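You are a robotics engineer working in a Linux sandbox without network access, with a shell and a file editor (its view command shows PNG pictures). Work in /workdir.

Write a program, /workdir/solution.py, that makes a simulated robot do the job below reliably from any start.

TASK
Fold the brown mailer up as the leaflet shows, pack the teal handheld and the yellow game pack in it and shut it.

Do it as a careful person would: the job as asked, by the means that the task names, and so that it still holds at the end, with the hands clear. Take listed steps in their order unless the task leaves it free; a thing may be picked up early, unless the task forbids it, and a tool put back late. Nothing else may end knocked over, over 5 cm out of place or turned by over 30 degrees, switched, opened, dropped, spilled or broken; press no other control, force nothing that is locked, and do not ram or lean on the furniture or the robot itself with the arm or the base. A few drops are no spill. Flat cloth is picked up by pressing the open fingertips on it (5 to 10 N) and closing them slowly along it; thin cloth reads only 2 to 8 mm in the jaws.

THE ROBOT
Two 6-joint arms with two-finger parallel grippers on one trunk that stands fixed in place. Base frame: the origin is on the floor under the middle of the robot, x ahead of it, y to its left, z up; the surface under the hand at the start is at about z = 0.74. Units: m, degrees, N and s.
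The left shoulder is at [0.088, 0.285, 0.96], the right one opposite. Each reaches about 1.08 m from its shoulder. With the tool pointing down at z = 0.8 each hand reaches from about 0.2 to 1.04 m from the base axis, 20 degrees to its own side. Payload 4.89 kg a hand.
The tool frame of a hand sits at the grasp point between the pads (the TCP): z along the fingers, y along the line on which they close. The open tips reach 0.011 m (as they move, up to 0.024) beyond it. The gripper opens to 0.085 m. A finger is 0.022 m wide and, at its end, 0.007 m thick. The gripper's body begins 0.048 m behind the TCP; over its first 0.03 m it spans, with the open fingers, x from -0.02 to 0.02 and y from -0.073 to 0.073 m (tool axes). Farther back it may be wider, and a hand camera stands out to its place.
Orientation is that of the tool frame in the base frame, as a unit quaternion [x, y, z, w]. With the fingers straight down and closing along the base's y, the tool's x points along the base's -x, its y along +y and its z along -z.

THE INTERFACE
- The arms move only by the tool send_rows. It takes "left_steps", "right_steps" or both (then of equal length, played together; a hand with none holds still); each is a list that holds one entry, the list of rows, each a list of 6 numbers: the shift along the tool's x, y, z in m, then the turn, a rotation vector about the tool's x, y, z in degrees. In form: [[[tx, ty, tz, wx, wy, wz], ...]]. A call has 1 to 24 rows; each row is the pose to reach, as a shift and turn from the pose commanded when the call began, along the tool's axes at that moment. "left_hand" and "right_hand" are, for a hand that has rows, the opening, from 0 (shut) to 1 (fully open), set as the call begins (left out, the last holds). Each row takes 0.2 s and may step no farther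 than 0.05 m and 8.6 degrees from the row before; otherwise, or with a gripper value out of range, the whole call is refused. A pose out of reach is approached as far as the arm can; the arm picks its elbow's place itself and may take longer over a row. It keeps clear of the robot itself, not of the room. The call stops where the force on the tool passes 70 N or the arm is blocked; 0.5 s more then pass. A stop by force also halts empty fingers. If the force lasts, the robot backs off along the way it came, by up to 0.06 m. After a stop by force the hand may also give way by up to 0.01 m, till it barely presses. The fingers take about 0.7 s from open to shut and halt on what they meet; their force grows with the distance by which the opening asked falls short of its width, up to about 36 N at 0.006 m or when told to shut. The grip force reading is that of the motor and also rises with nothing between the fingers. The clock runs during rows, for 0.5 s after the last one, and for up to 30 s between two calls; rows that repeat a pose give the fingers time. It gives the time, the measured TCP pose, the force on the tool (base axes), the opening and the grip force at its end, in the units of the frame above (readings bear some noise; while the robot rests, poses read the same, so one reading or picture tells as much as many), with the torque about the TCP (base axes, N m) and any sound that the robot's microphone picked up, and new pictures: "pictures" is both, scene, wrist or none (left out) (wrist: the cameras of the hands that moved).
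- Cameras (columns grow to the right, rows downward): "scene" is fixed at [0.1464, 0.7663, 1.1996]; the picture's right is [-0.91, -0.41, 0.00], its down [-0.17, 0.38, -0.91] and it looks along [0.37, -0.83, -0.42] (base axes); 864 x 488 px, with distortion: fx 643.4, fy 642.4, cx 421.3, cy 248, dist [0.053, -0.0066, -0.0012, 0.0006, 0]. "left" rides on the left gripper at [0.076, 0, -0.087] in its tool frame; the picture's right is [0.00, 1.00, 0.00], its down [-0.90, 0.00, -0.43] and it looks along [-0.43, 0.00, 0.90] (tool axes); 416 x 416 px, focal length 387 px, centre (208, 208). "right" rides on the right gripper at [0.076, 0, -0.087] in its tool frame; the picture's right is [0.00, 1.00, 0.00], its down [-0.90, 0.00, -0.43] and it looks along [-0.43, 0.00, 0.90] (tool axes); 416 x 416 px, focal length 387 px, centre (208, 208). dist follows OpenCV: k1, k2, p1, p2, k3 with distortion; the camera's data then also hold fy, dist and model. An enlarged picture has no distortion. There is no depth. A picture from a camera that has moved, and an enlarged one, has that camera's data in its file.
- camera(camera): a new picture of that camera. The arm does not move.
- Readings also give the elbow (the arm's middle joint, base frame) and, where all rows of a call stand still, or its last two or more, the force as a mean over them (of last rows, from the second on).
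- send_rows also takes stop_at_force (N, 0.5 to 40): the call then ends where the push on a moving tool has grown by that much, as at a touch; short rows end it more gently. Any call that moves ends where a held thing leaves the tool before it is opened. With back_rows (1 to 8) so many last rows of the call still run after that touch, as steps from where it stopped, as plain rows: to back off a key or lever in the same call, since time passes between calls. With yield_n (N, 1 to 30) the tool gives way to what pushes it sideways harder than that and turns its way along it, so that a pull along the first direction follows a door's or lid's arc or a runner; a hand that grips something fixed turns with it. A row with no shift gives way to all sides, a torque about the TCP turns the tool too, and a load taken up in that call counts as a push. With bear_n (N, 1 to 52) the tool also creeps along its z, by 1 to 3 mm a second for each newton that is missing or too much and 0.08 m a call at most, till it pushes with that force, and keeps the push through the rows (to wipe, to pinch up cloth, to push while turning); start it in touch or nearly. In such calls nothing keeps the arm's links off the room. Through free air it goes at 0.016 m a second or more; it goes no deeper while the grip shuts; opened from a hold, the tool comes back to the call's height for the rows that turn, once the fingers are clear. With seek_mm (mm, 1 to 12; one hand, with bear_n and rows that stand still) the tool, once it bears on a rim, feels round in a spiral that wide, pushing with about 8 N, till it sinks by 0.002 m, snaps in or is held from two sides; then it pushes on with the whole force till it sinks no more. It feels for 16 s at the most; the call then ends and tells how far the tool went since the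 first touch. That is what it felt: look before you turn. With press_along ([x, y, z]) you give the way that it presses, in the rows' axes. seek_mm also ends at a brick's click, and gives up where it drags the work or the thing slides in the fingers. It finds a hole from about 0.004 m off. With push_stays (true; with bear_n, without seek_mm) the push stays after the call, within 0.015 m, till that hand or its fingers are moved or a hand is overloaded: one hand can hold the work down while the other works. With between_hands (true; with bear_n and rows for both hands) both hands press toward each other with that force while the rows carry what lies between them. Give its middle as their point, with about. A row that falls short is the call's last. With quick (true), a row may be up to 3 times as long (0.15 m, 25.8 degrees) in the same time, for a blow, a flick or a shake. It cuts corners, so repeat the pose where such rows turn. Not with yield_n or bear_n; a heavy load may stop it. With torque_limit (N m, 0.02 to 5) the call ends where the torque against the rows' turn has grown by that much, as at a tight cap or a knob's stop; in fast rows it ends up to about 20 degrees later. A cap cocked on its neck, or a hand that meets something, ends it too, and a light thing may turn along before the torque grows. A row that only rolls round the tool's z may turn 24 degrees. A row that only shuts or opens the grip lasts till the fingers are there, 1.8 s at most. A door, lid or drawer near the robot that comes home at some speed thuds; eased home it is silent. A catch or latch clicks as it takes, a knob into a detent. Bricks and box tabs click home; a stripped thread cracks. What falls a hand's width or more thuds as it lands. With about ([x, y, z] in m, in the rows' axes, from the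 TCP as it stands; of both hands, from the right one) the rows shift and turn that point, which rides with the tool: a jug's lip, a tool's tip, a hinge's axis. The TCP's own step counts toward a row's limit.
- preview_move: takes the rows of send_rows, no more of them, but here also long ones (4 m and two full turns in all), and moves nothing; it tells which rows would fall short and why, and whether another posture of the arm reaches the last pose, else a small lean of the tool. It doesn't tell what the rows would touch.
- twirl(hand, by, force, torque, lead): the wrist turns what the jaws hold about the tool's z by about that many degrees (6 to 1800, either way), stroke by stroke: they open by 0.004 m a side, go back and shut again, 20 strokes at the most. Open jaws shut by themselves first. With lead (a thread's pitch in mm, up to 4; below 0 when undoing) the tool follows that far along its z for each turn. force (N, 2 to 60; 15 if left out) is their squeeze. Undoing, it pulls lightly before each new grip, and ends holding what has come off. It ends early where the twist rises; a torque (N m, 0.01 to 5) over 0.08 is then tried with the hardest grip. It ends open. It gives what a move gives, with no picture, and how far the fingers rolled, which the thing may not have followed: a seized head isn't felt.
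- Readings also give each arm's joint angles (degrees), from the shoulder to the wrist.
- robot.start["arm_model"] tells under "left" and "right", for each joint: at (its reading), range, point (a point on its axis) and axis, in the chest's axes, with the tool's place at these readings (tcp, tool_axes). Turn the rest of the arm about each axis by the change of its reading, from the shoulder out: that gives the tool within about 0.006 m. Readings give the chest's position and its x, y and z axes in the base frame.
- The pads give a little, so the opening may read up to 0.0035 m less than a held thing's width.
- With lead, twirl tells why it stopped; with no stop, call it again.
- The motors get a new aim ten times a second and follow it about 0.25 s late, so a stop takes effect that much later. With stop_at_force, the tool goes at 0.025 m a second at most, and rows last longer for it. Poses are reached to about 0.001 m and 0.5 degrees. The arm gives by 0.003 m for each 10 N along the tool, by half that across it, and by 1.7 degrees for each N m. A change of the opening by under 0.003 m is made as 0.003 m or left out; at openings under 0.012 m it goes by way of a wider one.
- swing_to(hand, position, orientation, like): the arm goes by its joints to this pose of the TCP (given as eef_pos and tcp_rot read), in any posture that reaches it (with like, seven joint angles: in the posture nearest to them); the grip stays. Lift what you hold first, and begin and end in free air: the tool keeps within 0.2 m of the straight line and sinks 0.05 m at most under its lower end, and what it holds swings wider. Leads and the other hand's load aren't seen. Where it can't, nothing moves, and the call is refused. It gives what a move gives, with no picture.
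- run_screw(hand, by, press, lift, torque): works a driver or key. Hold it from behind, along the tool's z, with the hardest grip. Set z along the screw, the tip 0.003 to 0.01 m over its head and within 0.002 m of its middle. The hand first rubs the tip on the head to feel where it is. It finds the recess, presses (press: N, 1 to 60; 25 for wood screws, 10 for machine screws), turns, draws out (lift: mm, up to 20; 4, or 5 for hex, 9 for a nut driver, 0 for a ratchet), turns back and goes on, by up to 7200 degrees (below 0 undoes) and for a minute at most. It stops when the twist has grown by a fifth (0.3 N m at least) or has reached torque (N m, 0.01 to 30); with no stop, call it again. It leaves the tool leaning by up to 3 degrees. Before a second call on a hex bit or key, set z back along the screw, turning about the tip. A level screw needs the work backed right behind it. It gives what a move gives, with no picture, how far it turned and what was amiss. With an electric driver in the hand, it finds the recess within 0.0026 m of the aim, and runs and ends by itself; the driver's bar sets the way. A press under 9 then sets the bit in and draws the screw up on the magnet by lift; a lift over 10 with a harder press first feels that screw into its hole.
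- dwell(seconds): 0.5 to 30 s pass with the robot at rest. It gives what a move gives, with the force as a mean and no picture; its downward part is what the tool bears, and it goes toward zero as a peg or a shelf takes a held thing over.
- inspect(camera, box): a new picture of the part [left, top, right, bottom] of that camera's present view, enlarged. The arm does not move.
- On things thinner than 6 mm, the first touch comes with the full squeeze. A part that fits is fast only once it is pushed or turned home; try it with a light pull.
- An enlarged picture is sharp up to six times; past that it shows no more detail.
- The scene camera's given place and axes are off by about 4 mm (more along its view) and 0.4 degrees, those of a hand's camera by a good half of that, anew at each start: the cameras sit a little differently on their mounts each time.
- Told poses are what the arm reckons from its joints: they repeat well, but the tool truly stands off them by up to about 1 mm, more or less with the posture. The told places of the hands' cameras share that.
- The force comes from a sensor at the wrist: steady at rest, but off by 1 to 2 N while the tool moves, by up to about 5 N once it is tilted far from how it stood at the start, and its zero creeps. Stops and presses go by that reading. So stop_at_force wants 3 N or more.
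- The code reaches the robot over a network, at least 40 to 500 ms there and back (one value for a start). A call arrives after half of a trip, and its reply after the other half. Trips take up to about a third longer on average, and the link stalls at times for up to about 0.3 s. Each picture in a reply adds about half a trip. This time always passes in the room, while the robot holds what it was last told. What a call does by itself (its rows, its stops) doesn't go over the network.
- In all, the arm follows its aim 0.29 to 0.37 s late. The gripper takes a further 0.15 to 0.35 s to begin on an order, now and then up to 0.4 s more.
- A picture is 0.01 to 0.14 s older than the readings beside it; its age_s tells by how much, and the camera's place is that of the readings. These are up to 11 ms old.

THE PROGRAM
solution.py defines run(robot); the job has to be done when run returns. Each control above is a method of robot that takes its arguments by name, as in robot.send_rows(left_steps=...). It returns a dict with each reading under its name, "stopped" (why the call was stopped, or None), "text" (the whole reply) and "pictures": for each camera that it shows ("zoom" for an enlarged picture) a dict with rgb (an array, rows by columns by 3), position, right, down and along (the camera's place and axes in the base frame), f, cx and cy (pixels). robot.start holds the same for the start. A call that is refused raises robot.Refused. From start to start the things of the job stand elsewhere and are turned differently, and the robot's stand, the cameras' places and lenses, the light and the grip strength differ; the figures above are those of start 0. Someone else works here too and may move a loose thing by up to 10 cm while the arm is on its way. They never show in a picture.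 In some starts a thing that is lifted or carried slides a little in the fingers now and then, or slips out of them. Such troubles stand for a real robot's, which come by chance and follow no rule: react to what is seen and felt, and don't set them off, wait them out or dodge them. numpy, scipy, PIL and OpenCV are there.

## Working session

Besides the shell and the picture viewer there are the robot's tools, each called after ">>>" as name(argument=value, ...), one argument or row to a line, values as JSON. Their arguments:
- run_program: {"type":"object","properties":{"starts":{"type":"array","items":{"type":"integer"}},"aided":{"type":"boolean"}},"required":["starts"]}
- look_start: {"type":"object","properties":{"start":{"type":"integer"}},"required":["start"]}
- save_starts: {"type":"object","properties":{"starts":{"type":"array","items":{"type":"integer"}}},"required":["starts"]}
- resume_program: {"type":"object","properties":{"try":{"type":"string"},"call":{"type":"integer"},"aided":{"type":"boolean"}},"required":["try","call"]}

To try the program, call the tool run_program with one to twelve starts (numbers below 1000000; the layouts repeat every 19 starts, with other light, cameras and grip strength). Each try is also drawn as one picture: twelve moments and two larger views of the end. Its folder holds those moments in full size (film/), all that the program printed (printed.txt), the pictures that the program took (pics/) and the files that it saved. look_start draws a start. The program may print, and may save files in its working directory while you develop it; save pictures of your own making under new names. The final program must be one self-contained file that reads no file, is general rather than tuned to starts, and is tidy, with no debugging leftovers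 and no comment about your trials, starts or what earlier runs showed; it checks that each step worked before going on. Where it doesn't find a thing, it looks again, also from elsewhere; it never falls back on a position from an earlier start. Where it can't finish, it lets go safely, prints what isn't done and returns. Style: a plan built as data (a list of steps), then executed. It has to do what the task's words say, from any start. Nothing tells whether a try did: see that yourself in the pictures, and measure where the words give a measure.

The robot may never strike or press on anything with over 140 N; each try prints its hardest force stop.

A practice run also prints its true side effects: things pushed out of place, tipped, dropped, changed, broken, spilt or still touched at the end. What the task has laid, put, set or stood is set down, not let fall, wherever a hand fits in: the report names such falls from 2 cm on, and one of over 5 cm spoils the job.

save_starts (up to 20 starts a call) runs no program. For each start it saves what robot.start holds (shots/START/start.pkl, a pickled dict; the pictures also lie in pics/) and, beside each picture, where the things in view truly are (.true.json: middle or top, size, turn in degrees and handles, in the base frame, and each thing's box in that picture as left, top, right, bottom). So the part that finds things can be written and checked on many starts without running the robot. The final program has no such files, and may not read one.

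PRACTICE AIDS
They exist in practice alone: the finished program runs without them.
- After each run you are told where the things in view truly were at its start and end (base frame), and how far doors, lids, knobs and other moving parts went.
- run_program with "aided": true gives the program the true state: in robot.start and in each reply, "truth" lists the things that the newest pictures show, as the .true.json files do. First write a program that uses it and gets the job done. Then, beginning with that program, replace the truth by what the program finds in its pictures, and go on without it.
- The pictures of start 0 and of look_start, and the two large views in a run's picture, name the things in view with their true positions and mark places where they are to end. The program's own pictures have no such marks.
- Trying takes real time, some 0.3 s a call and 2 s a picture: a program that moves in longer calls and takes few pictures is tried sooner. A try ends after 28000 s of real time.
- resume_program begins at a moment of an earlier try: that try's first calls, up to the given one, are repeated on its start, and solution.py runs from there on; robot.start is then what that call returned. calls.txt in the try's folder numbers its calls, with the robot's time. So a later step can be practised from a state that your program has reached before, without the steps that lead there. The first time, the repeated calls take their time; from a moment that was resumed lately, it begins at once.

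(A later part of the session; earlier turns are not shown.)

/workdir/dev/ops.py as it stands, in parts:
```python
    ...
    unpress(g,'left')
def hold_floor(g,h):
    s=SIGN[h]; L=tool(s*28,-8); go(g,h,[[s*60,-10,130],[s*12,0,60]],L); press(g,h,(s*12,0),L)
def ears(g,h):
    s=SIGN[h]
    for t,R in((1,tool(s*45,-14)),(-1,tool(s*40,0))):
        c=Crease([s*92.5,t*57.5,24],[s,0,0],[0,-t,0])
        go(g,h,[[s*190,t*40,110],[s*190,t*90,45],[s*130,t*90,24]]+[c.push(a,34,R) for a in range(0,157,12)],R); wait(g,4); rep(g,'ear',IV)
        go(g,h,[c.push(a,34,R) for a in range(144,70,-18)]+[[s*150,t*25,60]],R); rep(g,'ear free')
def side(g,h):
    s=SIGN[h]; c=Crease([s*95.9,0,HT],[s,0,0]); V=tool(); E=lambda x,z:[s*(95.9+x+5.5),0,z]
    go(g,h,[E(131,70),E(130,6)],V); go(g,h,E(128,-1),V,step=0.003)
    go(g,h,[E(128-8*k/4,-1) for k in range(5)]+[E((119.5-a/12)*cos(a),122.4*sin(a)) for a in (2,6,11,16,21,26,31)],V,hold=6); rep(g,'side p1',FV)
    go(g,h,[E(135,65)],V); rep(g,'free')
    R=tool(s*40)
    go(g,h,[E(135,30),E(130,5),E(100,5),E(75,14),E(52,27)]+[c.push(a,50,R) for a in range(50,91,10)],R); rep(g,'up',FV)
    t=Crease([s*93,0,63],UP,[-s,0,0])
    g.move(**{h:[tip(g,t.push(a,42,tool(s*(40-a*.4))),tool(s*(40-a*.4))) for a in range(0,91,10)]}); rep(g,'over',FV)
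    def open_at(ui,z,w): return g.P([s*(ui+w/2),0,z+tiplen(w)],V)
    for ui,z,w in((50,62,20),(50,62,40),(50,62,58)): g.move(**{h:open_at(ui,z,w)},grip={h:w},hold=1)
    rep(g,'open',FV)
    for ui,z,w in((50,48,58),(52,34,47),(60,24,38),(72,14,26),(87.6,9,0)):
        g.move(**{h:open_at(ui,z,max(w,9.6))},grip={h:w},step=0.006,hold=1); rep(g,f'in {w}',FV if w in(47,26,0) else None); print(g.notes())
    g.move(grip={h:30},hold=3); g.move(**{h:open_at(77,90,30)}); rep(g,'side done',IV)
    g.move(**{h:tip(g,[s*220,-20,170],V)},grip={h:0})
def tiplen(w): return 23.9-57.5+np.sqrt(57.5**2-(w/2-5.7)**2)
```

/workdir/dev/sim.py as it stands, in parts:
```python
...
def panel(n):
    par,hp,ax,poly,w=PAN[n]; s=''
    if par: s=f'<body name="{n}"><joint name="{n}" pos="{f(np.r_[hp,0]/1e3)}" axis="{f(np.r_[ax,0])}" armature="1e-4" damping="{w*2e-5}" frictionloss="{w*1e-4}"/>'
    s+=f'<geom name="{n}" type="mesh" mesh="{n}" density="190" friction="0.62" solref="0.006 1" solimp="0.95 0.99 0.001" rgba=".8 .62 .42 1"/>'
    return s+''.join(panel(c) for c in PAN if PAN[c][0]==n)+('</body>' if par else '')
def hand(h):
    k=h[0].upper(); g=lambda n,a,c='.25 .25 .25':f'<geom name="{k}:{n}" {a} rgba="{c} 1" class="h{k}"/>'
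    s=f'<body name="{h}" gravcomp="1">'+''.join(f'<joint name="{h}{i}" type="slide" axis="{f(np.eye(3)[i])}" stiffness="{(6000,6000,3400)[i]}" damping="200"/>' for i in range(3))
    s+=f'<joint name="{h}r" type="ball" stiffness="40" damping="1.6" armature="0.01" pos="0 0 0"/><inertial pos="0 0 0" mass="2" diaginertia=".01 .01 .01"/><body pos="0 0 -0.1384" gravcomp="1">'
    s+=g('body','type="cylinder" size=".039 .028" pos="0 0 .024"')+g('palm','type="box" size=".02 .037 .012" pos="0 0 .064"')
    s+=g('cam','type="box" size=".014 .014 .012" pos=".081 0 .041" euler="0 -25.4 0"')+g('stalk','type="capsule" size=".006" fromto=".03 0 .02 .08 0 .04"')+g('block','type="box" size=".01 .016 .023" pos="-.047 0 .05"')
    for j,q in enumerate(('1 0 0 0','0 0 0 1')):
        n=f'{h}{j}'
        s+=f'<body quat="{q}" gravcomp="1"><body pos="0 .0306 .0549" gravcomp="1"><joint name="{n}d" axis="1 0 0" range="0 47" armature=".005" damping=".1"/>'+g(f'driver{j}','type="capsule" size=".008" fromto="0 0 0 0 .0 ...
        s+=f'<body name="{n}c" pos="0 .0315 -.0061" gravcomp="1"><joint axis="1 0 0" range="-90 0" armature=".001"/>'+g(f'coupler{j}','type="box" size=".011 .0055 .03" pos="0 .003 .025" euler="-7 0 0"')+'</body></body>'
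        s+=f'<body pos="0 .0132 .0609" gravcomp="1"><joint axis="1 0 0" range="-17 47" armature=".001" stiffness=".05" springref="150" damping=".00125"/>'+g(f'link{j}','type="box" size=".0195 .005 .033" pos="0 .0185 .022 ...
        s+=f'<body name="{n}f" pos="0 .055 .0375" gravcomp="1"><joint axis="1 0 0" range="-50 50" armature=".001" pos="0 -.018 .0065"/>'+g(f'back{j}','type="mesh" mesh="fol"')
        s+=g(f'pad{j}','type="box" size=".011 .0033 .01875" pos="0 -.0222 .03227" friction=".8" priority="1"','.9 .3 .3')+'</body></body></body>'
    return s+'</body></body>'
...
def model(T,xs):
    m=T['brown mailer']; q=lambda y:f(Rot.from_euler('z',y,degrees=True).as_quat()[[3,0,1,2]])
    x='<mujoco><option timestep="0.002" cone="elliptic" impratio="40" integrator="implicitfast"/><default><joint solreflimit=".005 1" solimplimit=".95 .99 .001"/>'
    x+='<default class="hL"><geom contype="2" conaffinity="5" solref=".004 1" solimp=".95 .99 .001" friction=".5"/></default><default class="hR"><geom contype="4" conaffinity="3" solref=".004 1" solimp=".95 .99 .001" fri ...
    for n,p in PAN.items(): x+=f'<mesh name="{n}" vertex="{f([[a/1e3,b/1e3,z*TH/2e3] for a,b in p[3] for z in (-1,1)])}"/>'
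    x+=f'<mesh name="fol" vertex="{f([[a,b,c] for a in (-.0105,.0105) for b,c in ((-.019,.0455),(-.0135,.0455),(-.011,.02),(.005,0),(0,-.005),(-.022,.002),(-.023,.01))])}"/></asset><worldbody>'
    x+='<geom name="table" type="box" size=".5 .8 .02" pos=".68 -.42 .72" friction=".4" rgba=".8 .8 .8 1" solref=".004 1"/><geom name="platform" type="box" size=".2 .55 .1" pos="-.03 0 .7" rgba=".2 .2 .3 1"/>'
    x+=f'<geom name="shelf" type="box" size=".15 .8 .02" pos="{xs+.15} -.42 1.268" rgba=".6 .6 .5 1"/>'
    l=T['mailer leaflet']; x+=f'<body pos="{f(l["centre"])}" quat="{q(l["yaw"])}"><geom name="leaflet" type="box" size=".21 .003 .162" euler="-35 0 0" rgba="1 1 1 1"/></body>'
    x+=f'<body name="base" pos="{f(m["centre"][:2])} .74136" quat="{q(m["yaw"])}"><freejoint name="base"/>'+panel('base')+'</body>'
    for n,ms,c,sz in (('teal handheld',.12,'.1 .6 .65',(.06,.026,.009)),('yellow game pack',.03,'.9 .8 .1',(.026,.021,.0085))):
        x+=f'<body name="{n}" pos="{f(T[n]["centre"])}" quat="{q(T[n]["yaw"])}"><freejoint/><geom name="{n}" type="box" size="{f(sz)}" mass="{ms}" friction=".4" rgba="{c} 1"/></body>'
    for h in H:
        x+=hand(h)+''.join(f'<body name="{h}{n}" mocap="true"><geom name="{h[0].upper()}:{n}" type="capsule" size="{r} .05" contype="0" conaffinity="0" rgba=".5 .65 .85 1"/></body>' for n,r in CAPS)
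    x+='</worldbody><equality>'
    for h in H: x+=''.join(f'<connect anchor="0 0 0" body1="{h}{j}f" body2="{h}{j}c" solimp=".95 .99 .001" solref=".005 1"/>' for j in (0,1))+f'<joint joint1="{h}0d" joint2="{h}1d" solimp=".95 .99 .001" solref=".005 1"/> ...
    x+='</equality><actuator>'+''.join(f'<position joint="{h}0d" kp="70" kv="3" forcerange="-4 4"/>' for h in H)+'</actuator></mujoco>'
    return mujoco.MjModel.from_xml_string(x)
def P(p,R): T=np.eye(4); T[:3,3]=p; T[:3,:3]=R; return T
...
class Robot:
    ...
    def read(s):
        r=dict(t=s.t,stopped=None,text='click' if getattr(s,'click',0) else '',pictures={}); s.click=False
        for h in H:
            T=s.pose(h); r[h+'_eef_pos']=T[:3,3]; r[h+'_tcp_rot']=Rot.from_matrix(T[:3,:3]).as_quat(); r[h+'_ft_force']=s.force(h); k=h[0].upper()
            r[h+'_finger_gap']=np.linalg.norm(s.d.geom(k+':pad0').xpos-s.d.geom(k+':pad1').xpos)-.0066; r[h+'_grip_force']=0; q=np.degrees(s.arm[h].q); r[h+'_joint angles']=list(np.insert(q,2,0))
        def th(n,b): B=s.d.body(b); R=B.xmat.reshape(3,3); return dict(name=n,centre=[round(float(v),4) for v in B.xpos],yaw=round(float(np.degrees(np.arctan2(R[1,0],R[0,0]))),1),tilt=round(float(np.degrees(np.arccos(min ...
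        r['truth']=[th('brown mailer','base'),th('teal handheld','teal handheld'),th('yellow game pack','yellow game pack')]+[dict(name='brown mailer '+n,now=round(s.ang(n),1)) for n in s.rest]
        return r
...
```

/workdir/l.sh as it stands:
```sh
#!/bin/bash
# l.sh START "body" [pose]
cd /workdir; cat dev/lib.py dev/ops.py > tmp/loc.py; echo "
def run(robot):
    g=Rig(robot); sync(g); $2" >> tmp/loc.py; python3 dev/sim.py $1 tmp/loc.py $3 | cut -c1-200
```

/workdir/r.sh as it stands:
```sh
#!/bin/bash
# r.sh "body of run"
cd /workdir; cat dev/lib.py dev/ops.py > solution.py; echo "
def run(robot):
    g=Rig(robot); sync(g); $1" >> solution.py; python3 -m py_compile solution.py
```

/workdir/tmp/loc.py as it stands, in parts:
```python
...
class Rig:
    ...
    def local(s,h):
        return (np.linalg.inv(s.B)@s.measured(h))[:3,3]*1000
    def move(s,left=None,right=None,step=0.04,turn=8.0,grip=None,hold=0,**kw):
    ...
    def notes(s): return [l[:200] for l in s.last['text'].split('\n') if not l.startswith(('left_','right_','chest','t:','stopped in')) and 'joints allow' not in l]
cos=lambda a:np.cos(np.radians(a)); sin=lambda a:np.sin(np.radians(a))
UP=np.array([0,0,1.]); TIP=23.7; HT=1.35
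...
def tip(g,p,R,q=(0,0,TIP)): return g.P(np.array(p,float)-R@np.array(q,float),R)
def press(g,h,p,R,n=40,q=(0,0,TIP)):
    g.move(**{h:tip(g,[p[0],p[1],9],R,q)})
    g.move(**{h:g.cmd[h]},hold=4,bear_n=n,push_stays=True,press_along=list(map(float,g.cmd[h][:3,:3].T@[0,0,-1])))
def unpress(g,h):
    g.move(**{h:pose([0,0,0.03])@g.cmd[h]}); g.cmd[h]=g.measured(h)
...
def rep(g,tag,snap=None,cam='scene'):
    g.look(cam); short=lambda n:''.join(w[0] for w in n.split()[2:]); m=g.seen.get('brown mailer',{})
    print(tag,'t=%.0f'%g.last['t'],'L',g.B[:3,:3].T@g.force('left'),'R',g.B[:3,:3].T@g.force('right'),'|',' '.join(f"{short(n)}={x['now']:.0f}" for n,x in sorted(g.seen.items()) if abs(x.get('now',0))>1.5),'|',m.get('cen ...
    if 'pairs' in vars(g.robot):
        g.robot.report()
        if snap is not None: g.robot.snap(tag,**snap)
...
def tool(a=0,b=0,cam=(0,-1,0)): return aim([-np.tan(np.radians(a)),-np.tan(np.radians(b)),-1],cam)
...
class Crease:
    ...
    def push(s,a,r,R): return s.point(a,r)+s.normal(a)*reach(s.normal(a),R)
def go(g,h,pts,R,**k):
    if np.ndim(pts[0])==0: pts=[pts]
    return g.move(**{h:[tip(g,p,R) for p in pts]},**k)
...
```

```bash
cd /workdir && python3 - <<'E'
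s=open('dev/ops.py').read()
s=s.replace("go(g,h,[[s*60,-10,130],[s*12,0,60]],L); press(g,h,(s*12,0),L)","go(g,h,[[-s*5,0,60]] if abs(g.local(h)[0])<60 else [[s*60,-10,130],[-s*5,0,60]],L); press(g,h,(-s*5,0),L)")
open('dev/ops.py','w').write(s)
s=open('dev/sim.py').read()
s=s.replace('''size=".5 .8 .02" pos=".68 -.42 .72" friction=".4"''','''size=".5 .8 .02" pos=".68 -.42 .72" friction=".6"''').replace('density="190"','density="800"')
s=s.replace("return mujoco.MjModel.from_xml_string(x)","m=mujoco.MjModel.from_xml_string(x)\n    return m").replace('''s=f'<body name="{n}"><joint''','''s=f'<body name="{n}" gravcomp=".76"><joint''').replace('''<body name="base" pos''','''<body name="base" gravcomp=".76" pos''')
open('dev/sim.py','w').write(s)
E
./l.sh 4 "back_lift(g); drag(g,.43,.0,-90); front_lift(g); back_fold(g); front_fold(g); robot.save('walls')" | tail -6;  ./l.sh walls "hold_floor(g,'left'); ears(g,'right'); robot.save('ears'); side(g,'right'); robot.save('side')"; tail -1 runs/029_start4/calls.txt;  ./r.sh "hold_floor(g,'left'); ears(g,'right')"
```

```text
   touch: L:pad>b=40 R:back>fw=6 R:pad>fw=19 L:link>fw=12 L:block>l=0 | peak 43 26
F2 free t=121 L [-3.9  5.3 40.1] R [-0. -0.  0.] | bw=89 fw=89 lbe=-16 lfe=-9 l=-28 rbe=-16 rfe=-9 tf=9 | [0.4297, -0.0008, 0.7413] -90.2 0.0
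   near: L:block~lid=1
   touch: L:pad>b=38 R:pad>fw=3 | peak 42 18
   touch:  | peak 41 0
t=122
ear t=136 L [-3.8  0.4 40.3] R [ 0.6 -1.4  1.3] | bw=88 fw=89 lbe=-16 lfe=-9 l=-28 rbe=155 rfe=-9 tf=9 | [0.4296, -0.001, 0.7413] -90.2 0.0
   touch: L:pad>b=37 R:back>rbe=2 R:pad>rbe=2 | peak 43 4
ear free t=138 L [-2.6  0.7 38.6] R [ 0. -0.  0.] | bw=89 fw=89 lbe=-16 lfe=-9 l=-28 rbe=93 rfe=-9 tf=9 | [0.4296, -0.001, 0.7413] -90.2 0.0
   touch: L:pad>b=37 R:pad>rbe=3 | peak 41 3
ear t=147 L [-2.2  0.1 40.7] R [ 1.1  1.2 -0.5] | bw=89 fw=88 lbe=-16 lfe=-9 l=-28 rbe=93 rfe=155 tf=9 | [0.4296, -0.001, 0.7413] -90.2 0.1
   near: R:link~right front ear=3
   touch: L:pad>b=39 R:pad>rfe=3 R:back>rfe=3 | peak 43 3
ear free t=149 L [-1.3  0.1 37.5] R [0. 0. 0.] | bw=89 fw=89 lbe=-16 lfe=-9 l=-28 rbe=93 rfe=93 tf=9 | [0.4295, -0.001, 0.7413] -90.2 0.0
   touch: L:pad>b=37 R:back>rfe=3 | peak 41 2
side p1 t=156 L [-1.9 -0.3 40.1] R [ 0. -0.  0.] | bw=89 fw=89 lbe=-16 lfe=-9 l=-28 rbe=93 rfe=93 tf=9 | [0.4295, -0.0009, 0.7413] -90.2 0.0
   touch: L:pad>b=41 R:pad>riw=2 | peak 42 8
free t=157 L [-1.9 -0.2 41.6] R [ 0. -0.  0.] | bw=89 fw=89 lbe=-16 lfe=-9 l=-28 rbe=93 rfe=93 tf=9 | [0.4295, -0.0009, 0.7413] -90.2 0.0
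   touch: L:pad>b=38 | peak 42 0
up t=160 L [-1.  -0.1 37.8] R [0. 0. 0.] | bw=89 fw=89 lbe=-16 lfe=-9 l=-28 rbe=93 rfe=93 tf=9 | [0.4295, -0.0009, 0.7413] -90.2 0.0
   touch: L:pad>b=40 | peak 42 3
over t=163 L [-1.1 -0.1 39.1] R [0. 0. 0.] | bw=89 fw=89 lbe=-16 lfe=-9 l=-28 rbe=93 rfe=93 tf=9 | [0.4295, -0.0009, 0.7413] -90.2 0.0
   near: L:driver~R:coupler=5 L:coupler~R:coupler=6 L:driver~R:back=6 L:coupler~R:back=7
   touch: L:pad>b=40 | peak 42 0
open t=166 L [-3.2 -0.3 41.6] R [2.2 0.  1.3] | bw=89 fw=89 lbe=-16 lfe=-9 l=-28 rbe=93 rfe=93 tf=9 | [0.4295, -0.0007, 0.7413] -90.1 0.0
   near: L:driver~R:coupler=-0 L:driver~R:back=1 L:coupler~R:coupler=1 L:coupler~R:back=2
   touch: L:pad>b=40 L:driver>R=4 | peak 43 5
in 58 t=167 L [-5.1 -0.3 41.2] R [5.6 0.  3.1] | bw=89 fw=89 lbe=-16 lfe=-9 l=-28 rbe=93 rfe=93 tf=9 | [0.4294, -0.0006, 0.7413] -90.1 0.0
   near: L:driver~R:coupler=-0 L:driver~R:back=1 L:coupler~R:coupler=1 L:coupler~R:back=3
   touch: L:pad>b=43 L:driver>R=12 | peak 42 8
['']
in 47 t=169 L [-8.1 -0.5 39.7] R [10.1 -0.   7.4] | bw=89 fw=89 lbe=-16 lfe=-9 l=-28 rbe=93 rfe=93 tf=9 | [0.4294, -0.0004, 0.7413] -90.1 0.0
   near: L:driver~R:coupler=-0 L:coupler~R:coupler=1 L:coupler~R:back=11 L:driver~R:back=11 L:driver~R:driver=14
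   touch: L:pad>b=48 L:driver>R=21 | peak 42 14
['']
in 38 t=170 L [-7.1 -0.6 40.1] R [ 6.4 -0.   5.6] | bw=89 fw=89 lbe=-16 lfe=-9 l=-28 rbe=93 rfe=93 tf=9 | [0.4294, -0.0003, 0.7413] -90.0 0.0
   near: L:driver~R:coupler=-0 L:coupler~R:coupler=1 L:coupler~R:driver=3 L:driver~R:driver=4
   touch: L:pad>b=45 L:driver>R=15 | peak 43 12
['']
in 26 t=171 L [-5.1 -0.6 41.1] R [2.5 0.  3. ] | bw=89 fw=89 lbe=-16 lfe=-9 l=-28 rbe=93 rfe=93 tf=9 | [0.4294, -0.0003, 0.7413] -90.0 0.0
   near: L:driver~R:coupler=-0 L:coupler~R:driver=-0 L:coupler~R:coupler=1 L:driver~R:driver=1
   touch: L:pad>b=44 L:driver>R=4 | peak 42 13
['']
in 0 t=172 L [-3.4 -0.5 40. ] R [-1.9  0.1  7.7] | bw=90 fw=91 lbe=-16 lfe=-9 l=-28 rbe=90 rfe=90 tf=9 | [0.4294, -0.0004, 0.7414] -90.0 0.1
   near: R:link~right back ear=3 R:link~right front ear=3 L:driver~R:coupler=4 L:driver~R:driver=6 L:coupler~R:coupler=6 L:coupler~R:driver=6
   touch: L:pad>b=36 R:pad>rfe=11 R:pad>rbe=15 | peak 42 10
['']
side done t=175 L [-3.  -0.5 40.1] R [-0.  0.  0.] | bw=89 fw=89 lbe=-16 lfe=-9 l=-28 rbe=93 rfe=93 tf=9 | [0.4294, -0.0004, 0.7413] -90.0 0.0
   near: L:driver~R:coupler=4 L:driver~R:driver=6 L:coupler~R:coupler=7 L:coupler~R:driver=7
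   touch: L:pad>b=36 | peak 42 8
   touch: L:pad>b=36 | peak 41 0
t=176
70 135.1 s send_rows
```

>>> resume_program(
  try="029_start4",
  call=70,
  aided=true,
)

```text
start 4: the program ran to its end; ended at 163 s after 14 calls; force stops 0; side effects: return box is still touched; picture: runs/030_start4/film.png
truly, at the start (base frame, m): brown mailer middle [0.49, 0.09, 0.741], turned -96.0 degrees; teal handheld middle [0.609, -0.185, 0.749], turned 32.0 degrees; brown mailer inside top [0.494, 0.09, 0.743], turned -96.0 degrees; yellow game pack middle [0.657, 0.272, 0.748], turned -140.0 degrees; yellow cloth middle [0.69, -0.363, 0.756], its own corners [[0.665, -0.295, 0.741], [0.614, -0.378, 0.741], [0.744, -0.483, 0.741], [0.784, -0.305, 0.741]], 34% lying open; brown mailer right lid wing middle [0.649, -0.034, 0.741], turned to 0.0 degrees (shut 90.0, open 0.0); brown mailer right back ear middle [0.561, -0.036, 0.741], turned to 0.0 degrees (shut 90.0, open 0.0); brown mailer right inner wall middle [0.469, -0.1, 0.741], turned to 0.0 degrees (shut 90.0, open 0.0); mailer leaflet middle [0.927, -0.043, 0.873], turned -97.0 degrees; brown mailer right wall top middle [0.473, -0.068, 0.741], turned to 0.0 degrees (shut 90.0, open 0.0); brown mailer left inner wall middle [0.51, 0.279, 0.741], turned to 0.0 degrees (shut 90.0, open 0.0); brown mailer right outer wall middle [0.476, -0.035, 0.741], turned to -0.0 degrees (shut 90.0, open 0.0); brown mailer left wall top middle [0.507, 0.247, 0.741], turned to 0.0 degrees (shut 90.0, open 0.0); brown mailer left back ear middle [0.586, 0.198, 0.741], turned to 0.0 degrees (shut 90.0, open 0.0); brown mailer left lid wing middle [0.671, 0.177, 0.741], turned to 0.0 degrees (shut 90.0, open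 0.0); brown mailer left outer wall middle [0.503, 0.215, 0.741], turned to -0.0 degrees (shut 90.0, open 0.0)
truly, at the end (base frame, m): brown mailer middle [0.463, 0.019, 0.741], turned -95.0 degrees; brown mailer inside top [0.467, 0.019, 0.743], turned -95.0 degrees; brown mailer front wall middle [0.402, 0.024, 0.77], turned to 79.1 degrees (shut 90.0, open 0.0); brown mailer back wall middle [0.528, 0.013, 0.77], turned to 74.4 degrees (shut 90.0, open 0.0); brown mailer right wall top middle [0.449, -0.139, 0.742], turned to -0.0 degrees (shut 90.0, open 0.0); brown mailer right inner wall middle [0.447, -0.171, 0.742], turned to -0.0 degrees (shut 90.0, open 0.0); brown mailer right front ear middle [0.418, -0.071, 0.774], turned to 87.9 degrees (shut 90.0, open 0.0); brown mailer right outer wall middle [0.452, -0.106, 0.741], turned to 0.0 degrees (shut 90.0, open 0.0); brown mailer right back ear middle [0.495, -0.079, 0.775], turned to 83.8 degrees (shut 90.0, open 0.0); brown mailer left outer wall middle [0.474, 0.144, 0.742], turned to 0.1 degrees (shut 90.0, open 0.0); brown mailer left front ear middle [0.406, 0.141, 0.768], turned to -14.1 degrees (shut 90.0, open 0.0); brown mailer left back ear middle [0.541, 0.13, 0.768], turned to -7.6 degrees (shut 90.0, open 0.0); brown mailer lid middle [0.565, 0.01, 0.845], turned to -17.2 degrees (shut 90.0, open 0.0); brown mailer left wall top middle [0.477, 0.177, 0.742], turned to -0.0 degrees (shut 90.0, open 0.0); brown mailer left lid wing middle [0.575, 0.116, 0.845], turned to -0.0 degrees (shut 90.0, open 0.0); brown mailer left inner wall middle [0.48, 0.209, 0.742], turned to -0.0 degrees (shut 90.0, open 0.0)
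truly, parts that move: brown mailer right lid wing turns from 90 (shut) to 0 (open) degrees: 0 at the start, 0 to 0 on the way, -0 at the end; brown mailer right back ear turns from 90 (shut) to 0 (open) degrees: 0 at the start, -21.4 to 145.2 on the way, 83.8 at the end; brown mailer right inner wall turns from 90 (shut) to 0 (open) degrees: 0 at the start, 0 to 0 on the way, -0 at the end; brown mailer right wall top turns from 90 (shut) to 0 (open) degrees: 0 at the start, 0 to 0 on the way, -0 at the end; brown mailer left inner wall turns from 90 (shut) to 0 (open) degrees: 0 at the start, 0 to 0 on the way, -0 at the end; brown mailer right outer wall turns from 90 (shut) to 0 (open) degrees: -0 at the start, -0 to 0.2 on the way, 0 at the end; brown mailer left wall top turns from 90 (shut) to 0 (open) degrees: 0 at the start, 0 to 0 on the way, -0 at the end; brown mailer left back ear turns from 90 (shut) to 0 (open) degrees: 0 at the start, -21.4 to 0 on the way, -7.6 at the end
ear t=149 L [-4.2 -6.1 41.6] R [ 1.2 -1.9  0.7] | bw=75 fw=86 lbe=-8 lfe=-14 l=-17 rbe=145 rfe=-14 | [0.463, 0.019, 0.741] -95.0 0
ear free t=151 L [-5.1 -5.4 41.5] R [-0.1 -1.6  0.4] | bw=74 fw=86 lbe=-8 lfe=-14 l=-17 rbe=84 rfe=-14 | [0.463, 0.019, 0.741] -95.0 0
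ear t=161 L [-4.3 -5.9 39.2] R [ 1.3 -0.1  0.1] | bw=74 fw=79 lbe=-8 lfe=-14 l=-17 rbe=84 rfe=152 | [0.463, 0.019, 0.741] -95.0 0
ear free t=163 L [-4.2 -5.  38.6] R [ 0.4 -1.3  0. ] | bw=74 fw=79 lbe=-8 lfe=-14 l=-17 rbe=84 rfe=88 | [0.463, 0.019, 0.741] -95.0 0
```

```bash
cd /workdir && python3 - <<'E'
s=open('dev/ops.py').read()
a=s.index("def hold_floor"); b=s.index("def ears")
s=s[:a]+'''def hold_floor(g,h,u=5,lean=28):
    s=SIGN[h]; L=tool(s*lean,-8)
    if g.local(h)[2]<30: unpress(g,h)
    go(g,h,[[-s*u,0,25]] if abs(g.local(h)[0])<80 else [[s*60,-10,130],[-s*u,0,60]],L); press(g,h,(-s*u,0),L)
'''+s[b:]
a=s.index("    go(g,h,[E(131,70)"); b=s.index("    go(g,h,[E(135,65)]")
s=s[:a]+'''    go(g,h,[E(131,70),E(130,6)],V); go(g,h,E(127,-3.5),V,step=0.003,hold=1)
    go(g,h,[E(122.4-4.5*k/3,-3.5) for k in range(4)]+[E(122.4*cos(a)-4.5,122.4*sin(a)-3) for a in (.7,1.5,3,6,10,15,20,25,30,35)],V,hold=6); rep(g,'side p1',FV)
'''+s[b:]
s=s.replace("E(135,65)],V)","E(135,70)],V)")
open('dev/ops.py','w').write(s)
E
./l.sh ears "hold_floor(g,'left',-25,30); side(g,'right'); robot.save('side')"
```

```text
side p1 t=162 L [-4.8  0.7 40.1] R [ 0. -0.  0.] | bw=89 fw=89 lbe=-16 lfe=-9 l=-28 rbe=93 rfe=93 riw=3 row=4 rwt=5 tf=9 | [0.4296, -0.0009, 0.7413] -90.1 0.0
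   touch: L:pad>b=40 R:pad>riw=7 | peak 43 19
free t=162 L [-4.5  0.9 39.9] R [ 0. -0.  0.] | bw=89 fw=89 lbe=-16 lfe=-9 l=-28 rbe=93 rfe=93 riw=3 row=4 rwt=5 tf=9 | [0.4297, -0.0009, 0.7414] -90.1 0.1
   touch: L:pad>b=38 | peak 43 0
up t=166 L [-11.9  -0.1  38.5] R [ 1.9 -0.6  1.1] | bw=89 fw=89 lbe=-16 lfe=-9 l=-28 rbe=93 rfe=93 riw=42 row=16 rwt=92 tf=9 | [0.4296, 0.0045, 0.7413] -90.1 0.0
   touch: L:pad>b=49 R:back>riw=55 R:pad>riw=3 | peak 53 50
over t=169 L [-8.6 -0.1 39.3] R [ 0. -0.  0.] | bw=89 fw=89 lbe=-16 lfe=-9 l=-28 rbe=93 rfe=93 riw=30 row=8 rwt=44 tf=9 | [0.4295, 0.0043, 0.7414] -90.1 0.1
   touch: L:pad>b=26 R:back>riw=1 | peak 44 2
open t=172 L [-5.9 -0.1 39.9] R [ 0. -0.  0.] | bw=89 fw=89 lbe=-16 lfe=-9 l=-28 rbe=93 rfe=93 riw=30 row=8 rwt=44 tf=9 | [0.4296, 0.0042, 0.7413] -90.1 0.0
   touch: L:pad>b=27 | peak 43 0
in 58 t=173 L [-4.6  0.  40.2] R [ 0. -0.  0.] | bw=89 fw=89 lbe=-16 lfe=-9 l=-28 rbe=93 rfe=93 riw=30 row=8 rwt=44 tf=9 | [0.4296, 0.0042, 0.7413] -90.1 0.0
   touch: L:pad>b=30 | peak 43 0
['']
in 47 t=174 L [-3.6  0.1 40.8] R [ 0. -0.  0.] | bw=89 fw=89 lbe=-16 lfe=-9 l=-28 rbe=93 rfe=93 riw=30 row=8 rwt=44 tf=9 | [0.4296, 0.0042, 0.7413] -90.1 0.0
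   touch: L:pad>b=30 | peak 42 0
['']
in 38 t=176 L [-2.7  0.3 40.8] R [ 0. -0.  0.] | bw=89 fw=89 lbe=-16 lfe=-9 l=-28 rbe=93 rfe=93 riw=30 row=8 rwt=44 tf=9 | [0.4296, 0.0042, 0.7414] -90.1 0.1
   touch: L:pad>b=26 | peak 43 0
['']
in 26 t=177 L [-1.6  0.4 40. ] R [ 0. -0.  0.] | bw=89 fw=89 lbe=-16 lfe=-9 l=-28 rbe=93 rfe=93 riw=30 row=8 rwt=44 tf=9 | [0.4296, 0.0042, 0.7413] -90.1 0.0
   touch: L:pad>b=30 | peak 42 0
['']
in 0 t=178 L [-1.  0. 40.] R [-4.6 -1.4  5.6] | bw=91 fw=92 lbe=-16 lfe=-9 l=-28 rbe=85 rfe=85 riw=30 row=8 rwt=44 tf=9 | [0.4295, 0.0041, 0.7413] -90.2 0.0
   near: R:link~right front ear=2 R:link~right back ear=2
   touch: L:pad>b=25 R:pad>rfe=19 R:pad>rbe=22 | peak 41 8
['']
side done t=181 L [ 5.2  2.4 41.1] R [-0. -0.  0.] | bw=89 fw=89 lbe=-16 lfe=-9 l=-28 rbe=93 rfe=93 riw=30 row=8 rwt=44 tf=9 | [0.4294, 0.0047, 0.7414] -90.1 0.1
   near: L:coupler~base=-0 L:coupler~table=3 R:link~right back ear=4 R:link~right front ear=4
   touch: L:pad>b=27 R:pad>rfe=1 L:coupler>b=11 L:back>b=30 | peak 44 7
   near: L:coupler~base=-0 L:coupler~table=3
   touch: L:coupler>b=14 L:back>b=27 L:pad>b=4 | peak 42 0
t=182
```

View /workdir/tmp/sim.png

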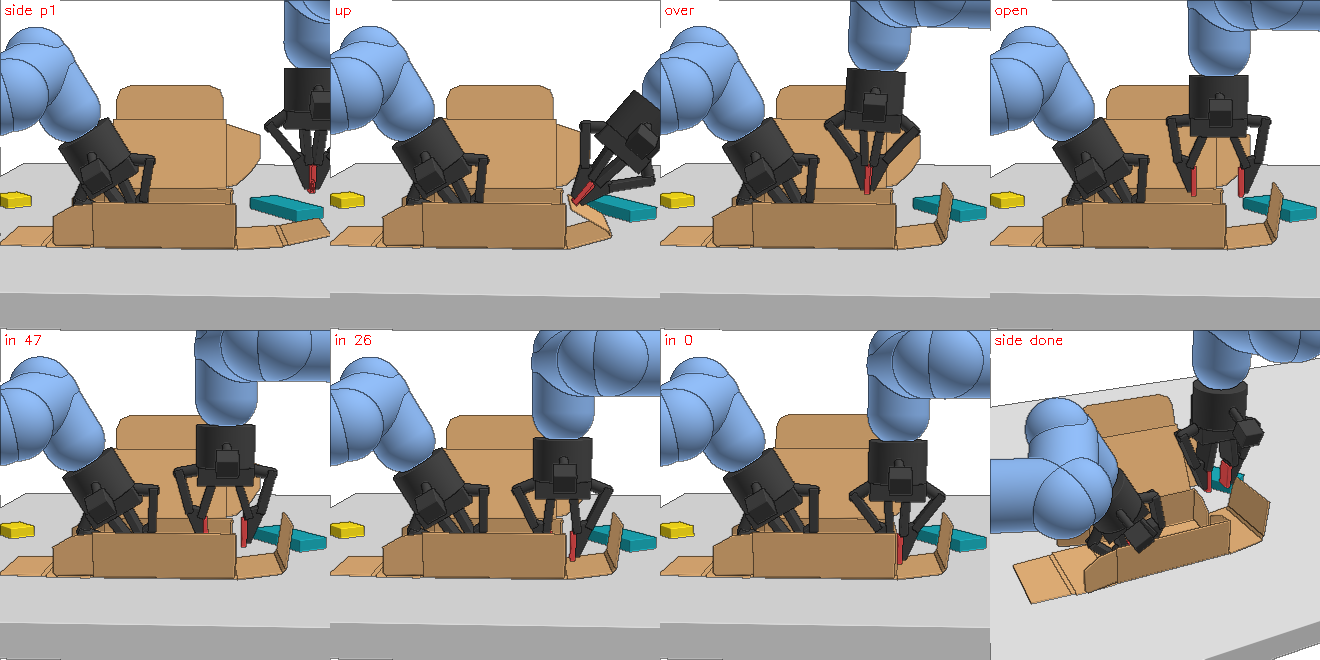

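```bash
cd /workdir && python3 - <<'E'
s=open('dev/sim.py').read()
s=s.replace('''<joint axis="1 0 0" range="-90 0" armature=".001"/>''','''<joint axis="1 0 0" range="-90 0" armature=".001" stiffness="8" damping=".05"/>''')
open('dev/sim.py','w').write(s)
s=open('dev/ops.py').read()
a=s.index("def side(g,h)"); b=s.index("def tiplen")
s=s[:a]+'''def side_up(g,h):
    s=SIGN[h]; V=tool(); E=lambda x,z:[s*(158+x+5.5),0,z]
    go(g,h,[E(69,70),E(68,6)],V); go(g,h,E(65,-3.5),V,step=0.003,hold=1)
    go(g,h,[E(60.3-6*k/3,-3.5) for k in range(4)]+[E(60.3*cos(a)-6+a/15,60.3*sin(a)-3) for a in (1.5,3,6,10,15,20,26,32,38,44,50,56,60)],V,hold=6); rep(g,'side p1',FV)
    go(g,h,[E(70,60)],V); rep(g,'free')
    R=tool(s*35); arc=lambda a,r:[s*(95.9+r*cos(a)),0,r*sin(a)]
    g.move(**{h:[tip(g,E(75,40),R),tip(g,E(60,6),R),tip(g,E(42,6),R)]}); rep(g,'under',FV)
    lean=lambda a:tool(s*np.interp(a,[60,105],[35,15]))
    g.move(**{h:[tip(g,arc(a,np.interp(a,[5,40],[108,96])),lean(a)) for a in range(8,49,5)]}); rep(g,'half',FV)
    g.move(**{h:[tip(g,arc(a,96),lean(a)) for a in range(54,103,6)]}); rep(g,'up',FV)
    t=Crease([s*93,0,61],UP,[-s,0,0]); lean=lambda a:tool(s*np.interp(a,[40,70],[15,0]))
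    g.move(**{h:[tip(g,t.push(a,40,lean(a)),lean(a)) for a in range(40,91,10)]}); rep(g,'over',FV)
def side_in(g,h):
    s=SIGN[h]; V=tool()
    def open_at(ui,z,w): return g.P([s*(ui+w/2),0,z+tiplen(w)],V)
    for ui,z,w in((57,62,14),(57,62,28),(56,62,42),(55,62,56)): g.move(**{h:open_at(ui,z,w)},grip={h:w})
    rep(g,'open',FV)
    for ui,z,w in((54,44,56),(57,33,46),(63,25,38),(71,19,30),(79,16,20),(87.6,14,0)):
        g.move(**{h:open_at(ui,z,max(w,9.6))},grip={h:w},step=0.006,hold=1); rep(g,f'in {w}',FV if w in(56,38,0) else None); print(g.last[h+'_finger_gap'],g.notes())
    g.move(grip={h:30},hold=3); g.move(**{h:open_at(77,90,30)}); rep(g,'side done',IV)
    g.move(**{h:tip(g,[s*220,-20,170],V)},grip={h:0})
'''+s[b:]
open('dev/ops.py','w').write(s)
E
./l.sh 4 "back_lift(g); drag(g,.43,.0,-90); front_lift(g); back_fold(g); front_fold(g); robot.save('walls');hold_floor(g,'left'); ears(g,'right'); robot.save('ears')" | tail -3; ./l.sh ears "hold_floor(g,'left',-25,30); side_up(g,'right'); side_in(g,'right'); robot.save('side')" | sed 's/bw=.*rfe=[0-9]*//'
```

```text
   touch: L:pad>b=26 R:back>rfe=2 | peak 42 3
   touch:  | peak 0 0
t=148
side p1 t=162 L [-6.3 -0.  41.2] R [ 2.8 -1.5  1.7] |  riw=43 rwt=19 tf=9 | [0.4307, -0.0003, 0.7413] -90.2 0.0
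   touch: L:pad>b=26 R:pad>riw=11 | peak 44 22
free t=163 L [-5.2  0.2 38. ] R [ 0. -0.  0.] |  riw=20 rwt=6 tf=9 | [0.4307, -0.0003, 0.7413] -90.1 0.0
   touch: L:pad>b=22 | peak 44 4
under t=165 L [-5.1  0.4 39.9] R [ 3.4 -0.7  1.1] |  riw=26 rwt=12 tf=9 | [0.4308, -0.0003, 0.7413] -90.1 0.0
   touch: L:pad>b=23 R:back>riw=1 | peak 44 4
half t=167 L [-4.3  0.6 39.4] R [ 1.2 -0.5  0. ] |  riw=26 row=39 rwt=13 tf=9 | [0.4309, -0.0002, 0.7413] -90.0 0.0
   touch: L:pad>b=24 R:back>riw=2 | peak 44 4
up t=170 L [-4.3  0.8 39.4] R [ 0.8 -1.   1.7] |  riw=25 row=91 rwt=13 tf=9 | [0.431, -0.0002, 0.7413] -90.0 0.1
   touch: L:pad>b=25 R:back>riw=2 R:pad>riw=2 | peak 44 2
over t=172 L [-3.9  1.  40.6] R [ 0.1 -2.1  2.7] |  riw=33 row=90 rwt=61 tf=9 | [0.431, -0.0002, 0.7413] -89.9 0.0
   touch: L:pad>b=24 R:pad>riw=3 | peak 42 4
open t=175 L [-3.2  1.  40.9] R [ 0.  -1.6  3.6] |  riw=32 row=42 rwt=77 tf=9 | [0.4311, -0.0002, 0.7413] -89.9 0.1
   touch: L:pad>b=25 R:pad>riw=3 | peak 42 4
in 56 t=176 L [-4.4  0.2 40.1] R [ 6.7 -1.6 21.2] |  riw=24 row=37 rwt=98 tf=9 | [0.4311, 0.0, 0.7413] -89.9 0.1
   touch: L:pad>b=28 R:pad>riw=13 | peak 45 24
0.05738044215716593 ['']
in 46 t=178 L [-11.4  -1.4  41.7] R [22.3  5.4 35.8] |  riw=20 row=39 rwt=101 tf=9 | [0.4322, 0.0021, 0.7412] -90.2 0.1
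   touch: L:pad>b=25 R:pad>riw=22 | peak 47 46
0.051810798900890964 ['']
in 38 t=179 L [-10.2  -1.2  36.2] R [23.   5.7 57.7] |  riw=14 row=40 rwt=107 tf=9 | [0.4322, 0.0023, 0.7412] -90.2 0.1
   touch: L:pad>b=29 R:pad>rfe=13 R:pad>riw=28 | peak 50 64
0.04610132508976325 ['']
STOPPED: stopped by force rows 3 0
 t=179.6 L p[-38.5  -3.1  25.3] f[-10.8  -1.4  38.8] g-4.7 R p[88.1  1.7 64.6] f[20.6  8.3 72.3] g42.7 ['']
```

View /workdir/tmp/sim.png

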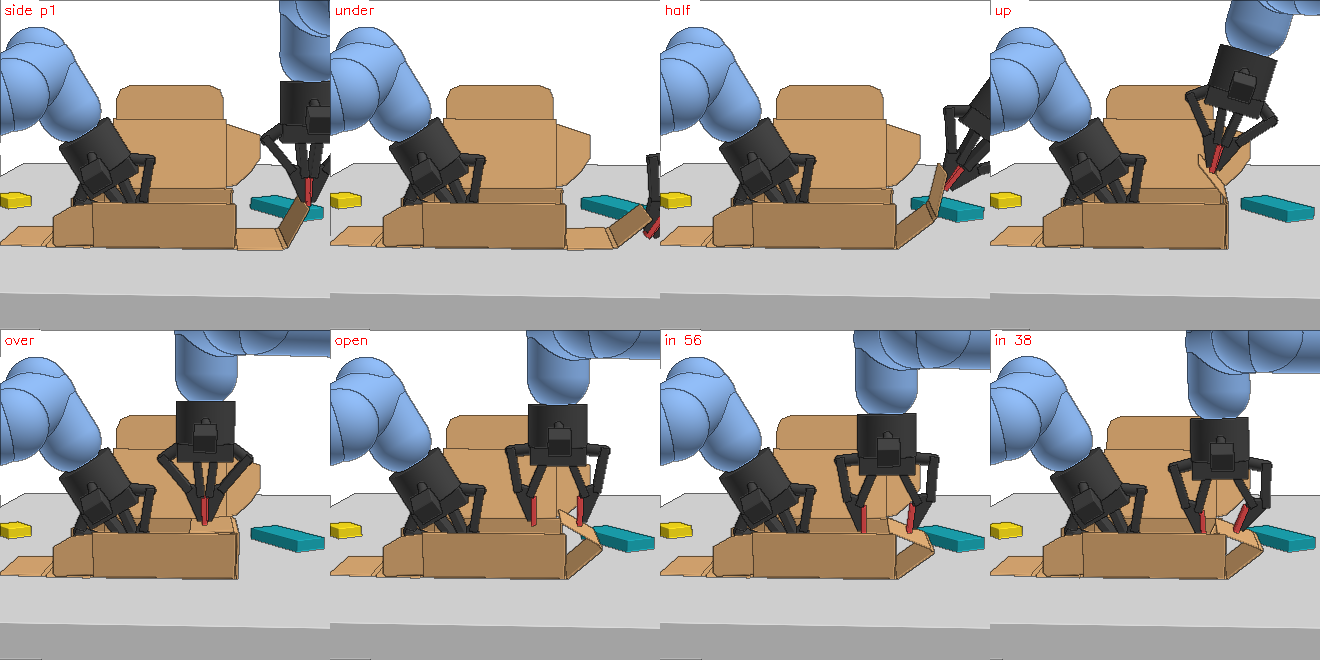

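```bash
cd /workdir && python3 - <<'E'
s=open('dev/ops.py').read()
a=s.index("    g.move(**{h:[tip(g,arc(a,96),lean(a))"); b=s.index("    for ui,z,w in((54,44,56)")
s=s[:a]+'''    def inner(p,R,w=58): return tip(g,p,R,(0,-s*np.sign(R[0,1])*(w/2+1),tiplen(w)))
    g.move(**{h:[inner(arc(a,96),lean(a)) for a in range(58,103,6)]},grip={h:58}); rep(g,'up',FV)
    t=Crease([s*93,0,61],UP,[-s,0,0]); lean=lambda a:tool(s*np.interp(a,[40,70],[15,0]))
    g.move(**{h:[inner(t.push(a,38,lean(a)),lean(a)) for a in range(40,91,10)]}); rep(g,'over',FV)
def side_in(g,h):
    s=SIGN[h]; V=tool()
    def open_at(ui,z,w): return g.P([s*(ui+w/2),0,z+tiplen(w)],V)
'''+s[b:]
s=s.replace("((54,44,56),(57,33,46)","((52,44,58),(56,33,47)").replace("in(56,38,0)","in(58,38,0)")
open('dev/ops.py','w').write(s)
E
./l.sh ears "hold_floor(g,'left',-25,30); side_up(g,'right'); side_in(g,'right'); robot.save('side')" | sed 's/bw=.*rfe=[0-9]*//' | tail -n +9; ./r.sh "hold_floor(g,'left',-25,30); side_up(g,'right'); side_in(g,'right')"; tail -1 runs/030_start4/calls.txt
```

```text
up t=170 L [-4.2  0.9 41.3] R [ 0.8 -0.9  1.2] |  riw=25 row=90 rwt=12 tf=9 | [0.4309, -0.0002, 0.7413] -90.0 0.1
   touch: L:pad>b=26 R:back>riw=3 R:pad>riw=1 | peak 43 2
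over t=171 L [-3.7  1.1 40.5] R [ 0.1 -1.9  2.7] |  riw=33 row=90 rwt=61 tf=9 | [0.431, -0.0002, 0.7413] -89.9 0.1
   touch: L:pad>b=24 R:pad>riw=3 | peak 42 4
in 58 t=173 L [-3.7  0.8 40. ] R [ 0.1 -1.3  2.5] |  riw=31 row=89 rwt=86 tf=9 | [0.431, -0.0002, 0.7413] -89.9 0.0
   touch: L:pad>b=23 R:pad>riw=3 | peak 42 4
0.057464526884766824 ['']
in 47 t=174 L [-3.1  0.9 40.9] R [-0.5 -1.2  2.5] |  riw=38 row=88 rwt=93 tf=9 | [0.431, -0.0003, 0.7412] -89.9 0.0
   touch: L:pad>b=26 R:pad>riw=3 | peak 41 4
0.04628268002806121 ['']
in 38 t=175 L [-3.   0.5 39.9] R [-1.  -1.1  2.6] |  riw=49 row=89 rwt=96 tf=9 | [0.431, -0.0003, 0.7413] -90.0 0.0
   touch: L:pad>b=24 R:pad>riw=3 | peak 42 3
0.03710898863552477 ['']
in 30 t=177 L [-2.8  0.3 40.6] R [-1.7 -0.8  2.7] |  riw=61 row=89 rwt=98 tf=9 | [0.4309, -0.0004, 0.7413] -90.0 0.0
   touch: L:pad>b=26 R:pad>riw=3 | peak 42 3
0.028975042659791707 ['']
in 20 t=178 L [-2.4  0.1 40.7] R [-2.  -0.6  2.2] |  riw=72 row=89 rwt=98 tf=9 | [0.4309, -0.0004, 0.7413] -90.0 0.0
   near: R:link~right outer wall=3
   touch: L:pad>b=25 R:pad>riw=3 | peak 41 3
0.018771142077211332 ['']
in 0 t=179 L [-0.3 -0.  39.9] R [ 1.3 -0.7  6.3] |  riw=91 row=90 rwt=90 tf=9 | [0.4308, -0.0007, 0.7413] -90.0 0.1
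   near: R:link~right inner wall=2 R:link~right outer wall=2 R:link~right wall top=3
   touch: L:pad>b=25 R:pad>row=35 R:pad>riw=19 | peak 41 13
0.008570914468331836 ['']
side done t=181 L [-0.5  0.4 38.4] R [ 0. -0.  0.] |  riw=90 row=90 rwt=90 tf=9 | [0.431, -0.0006, 0.7413] -89.9 0.0
   touch: L:pad>b=26 | peak 43 8
   touch: L:pad>b=24 | peak 44 0
t=182
84 163.2 s camera
```

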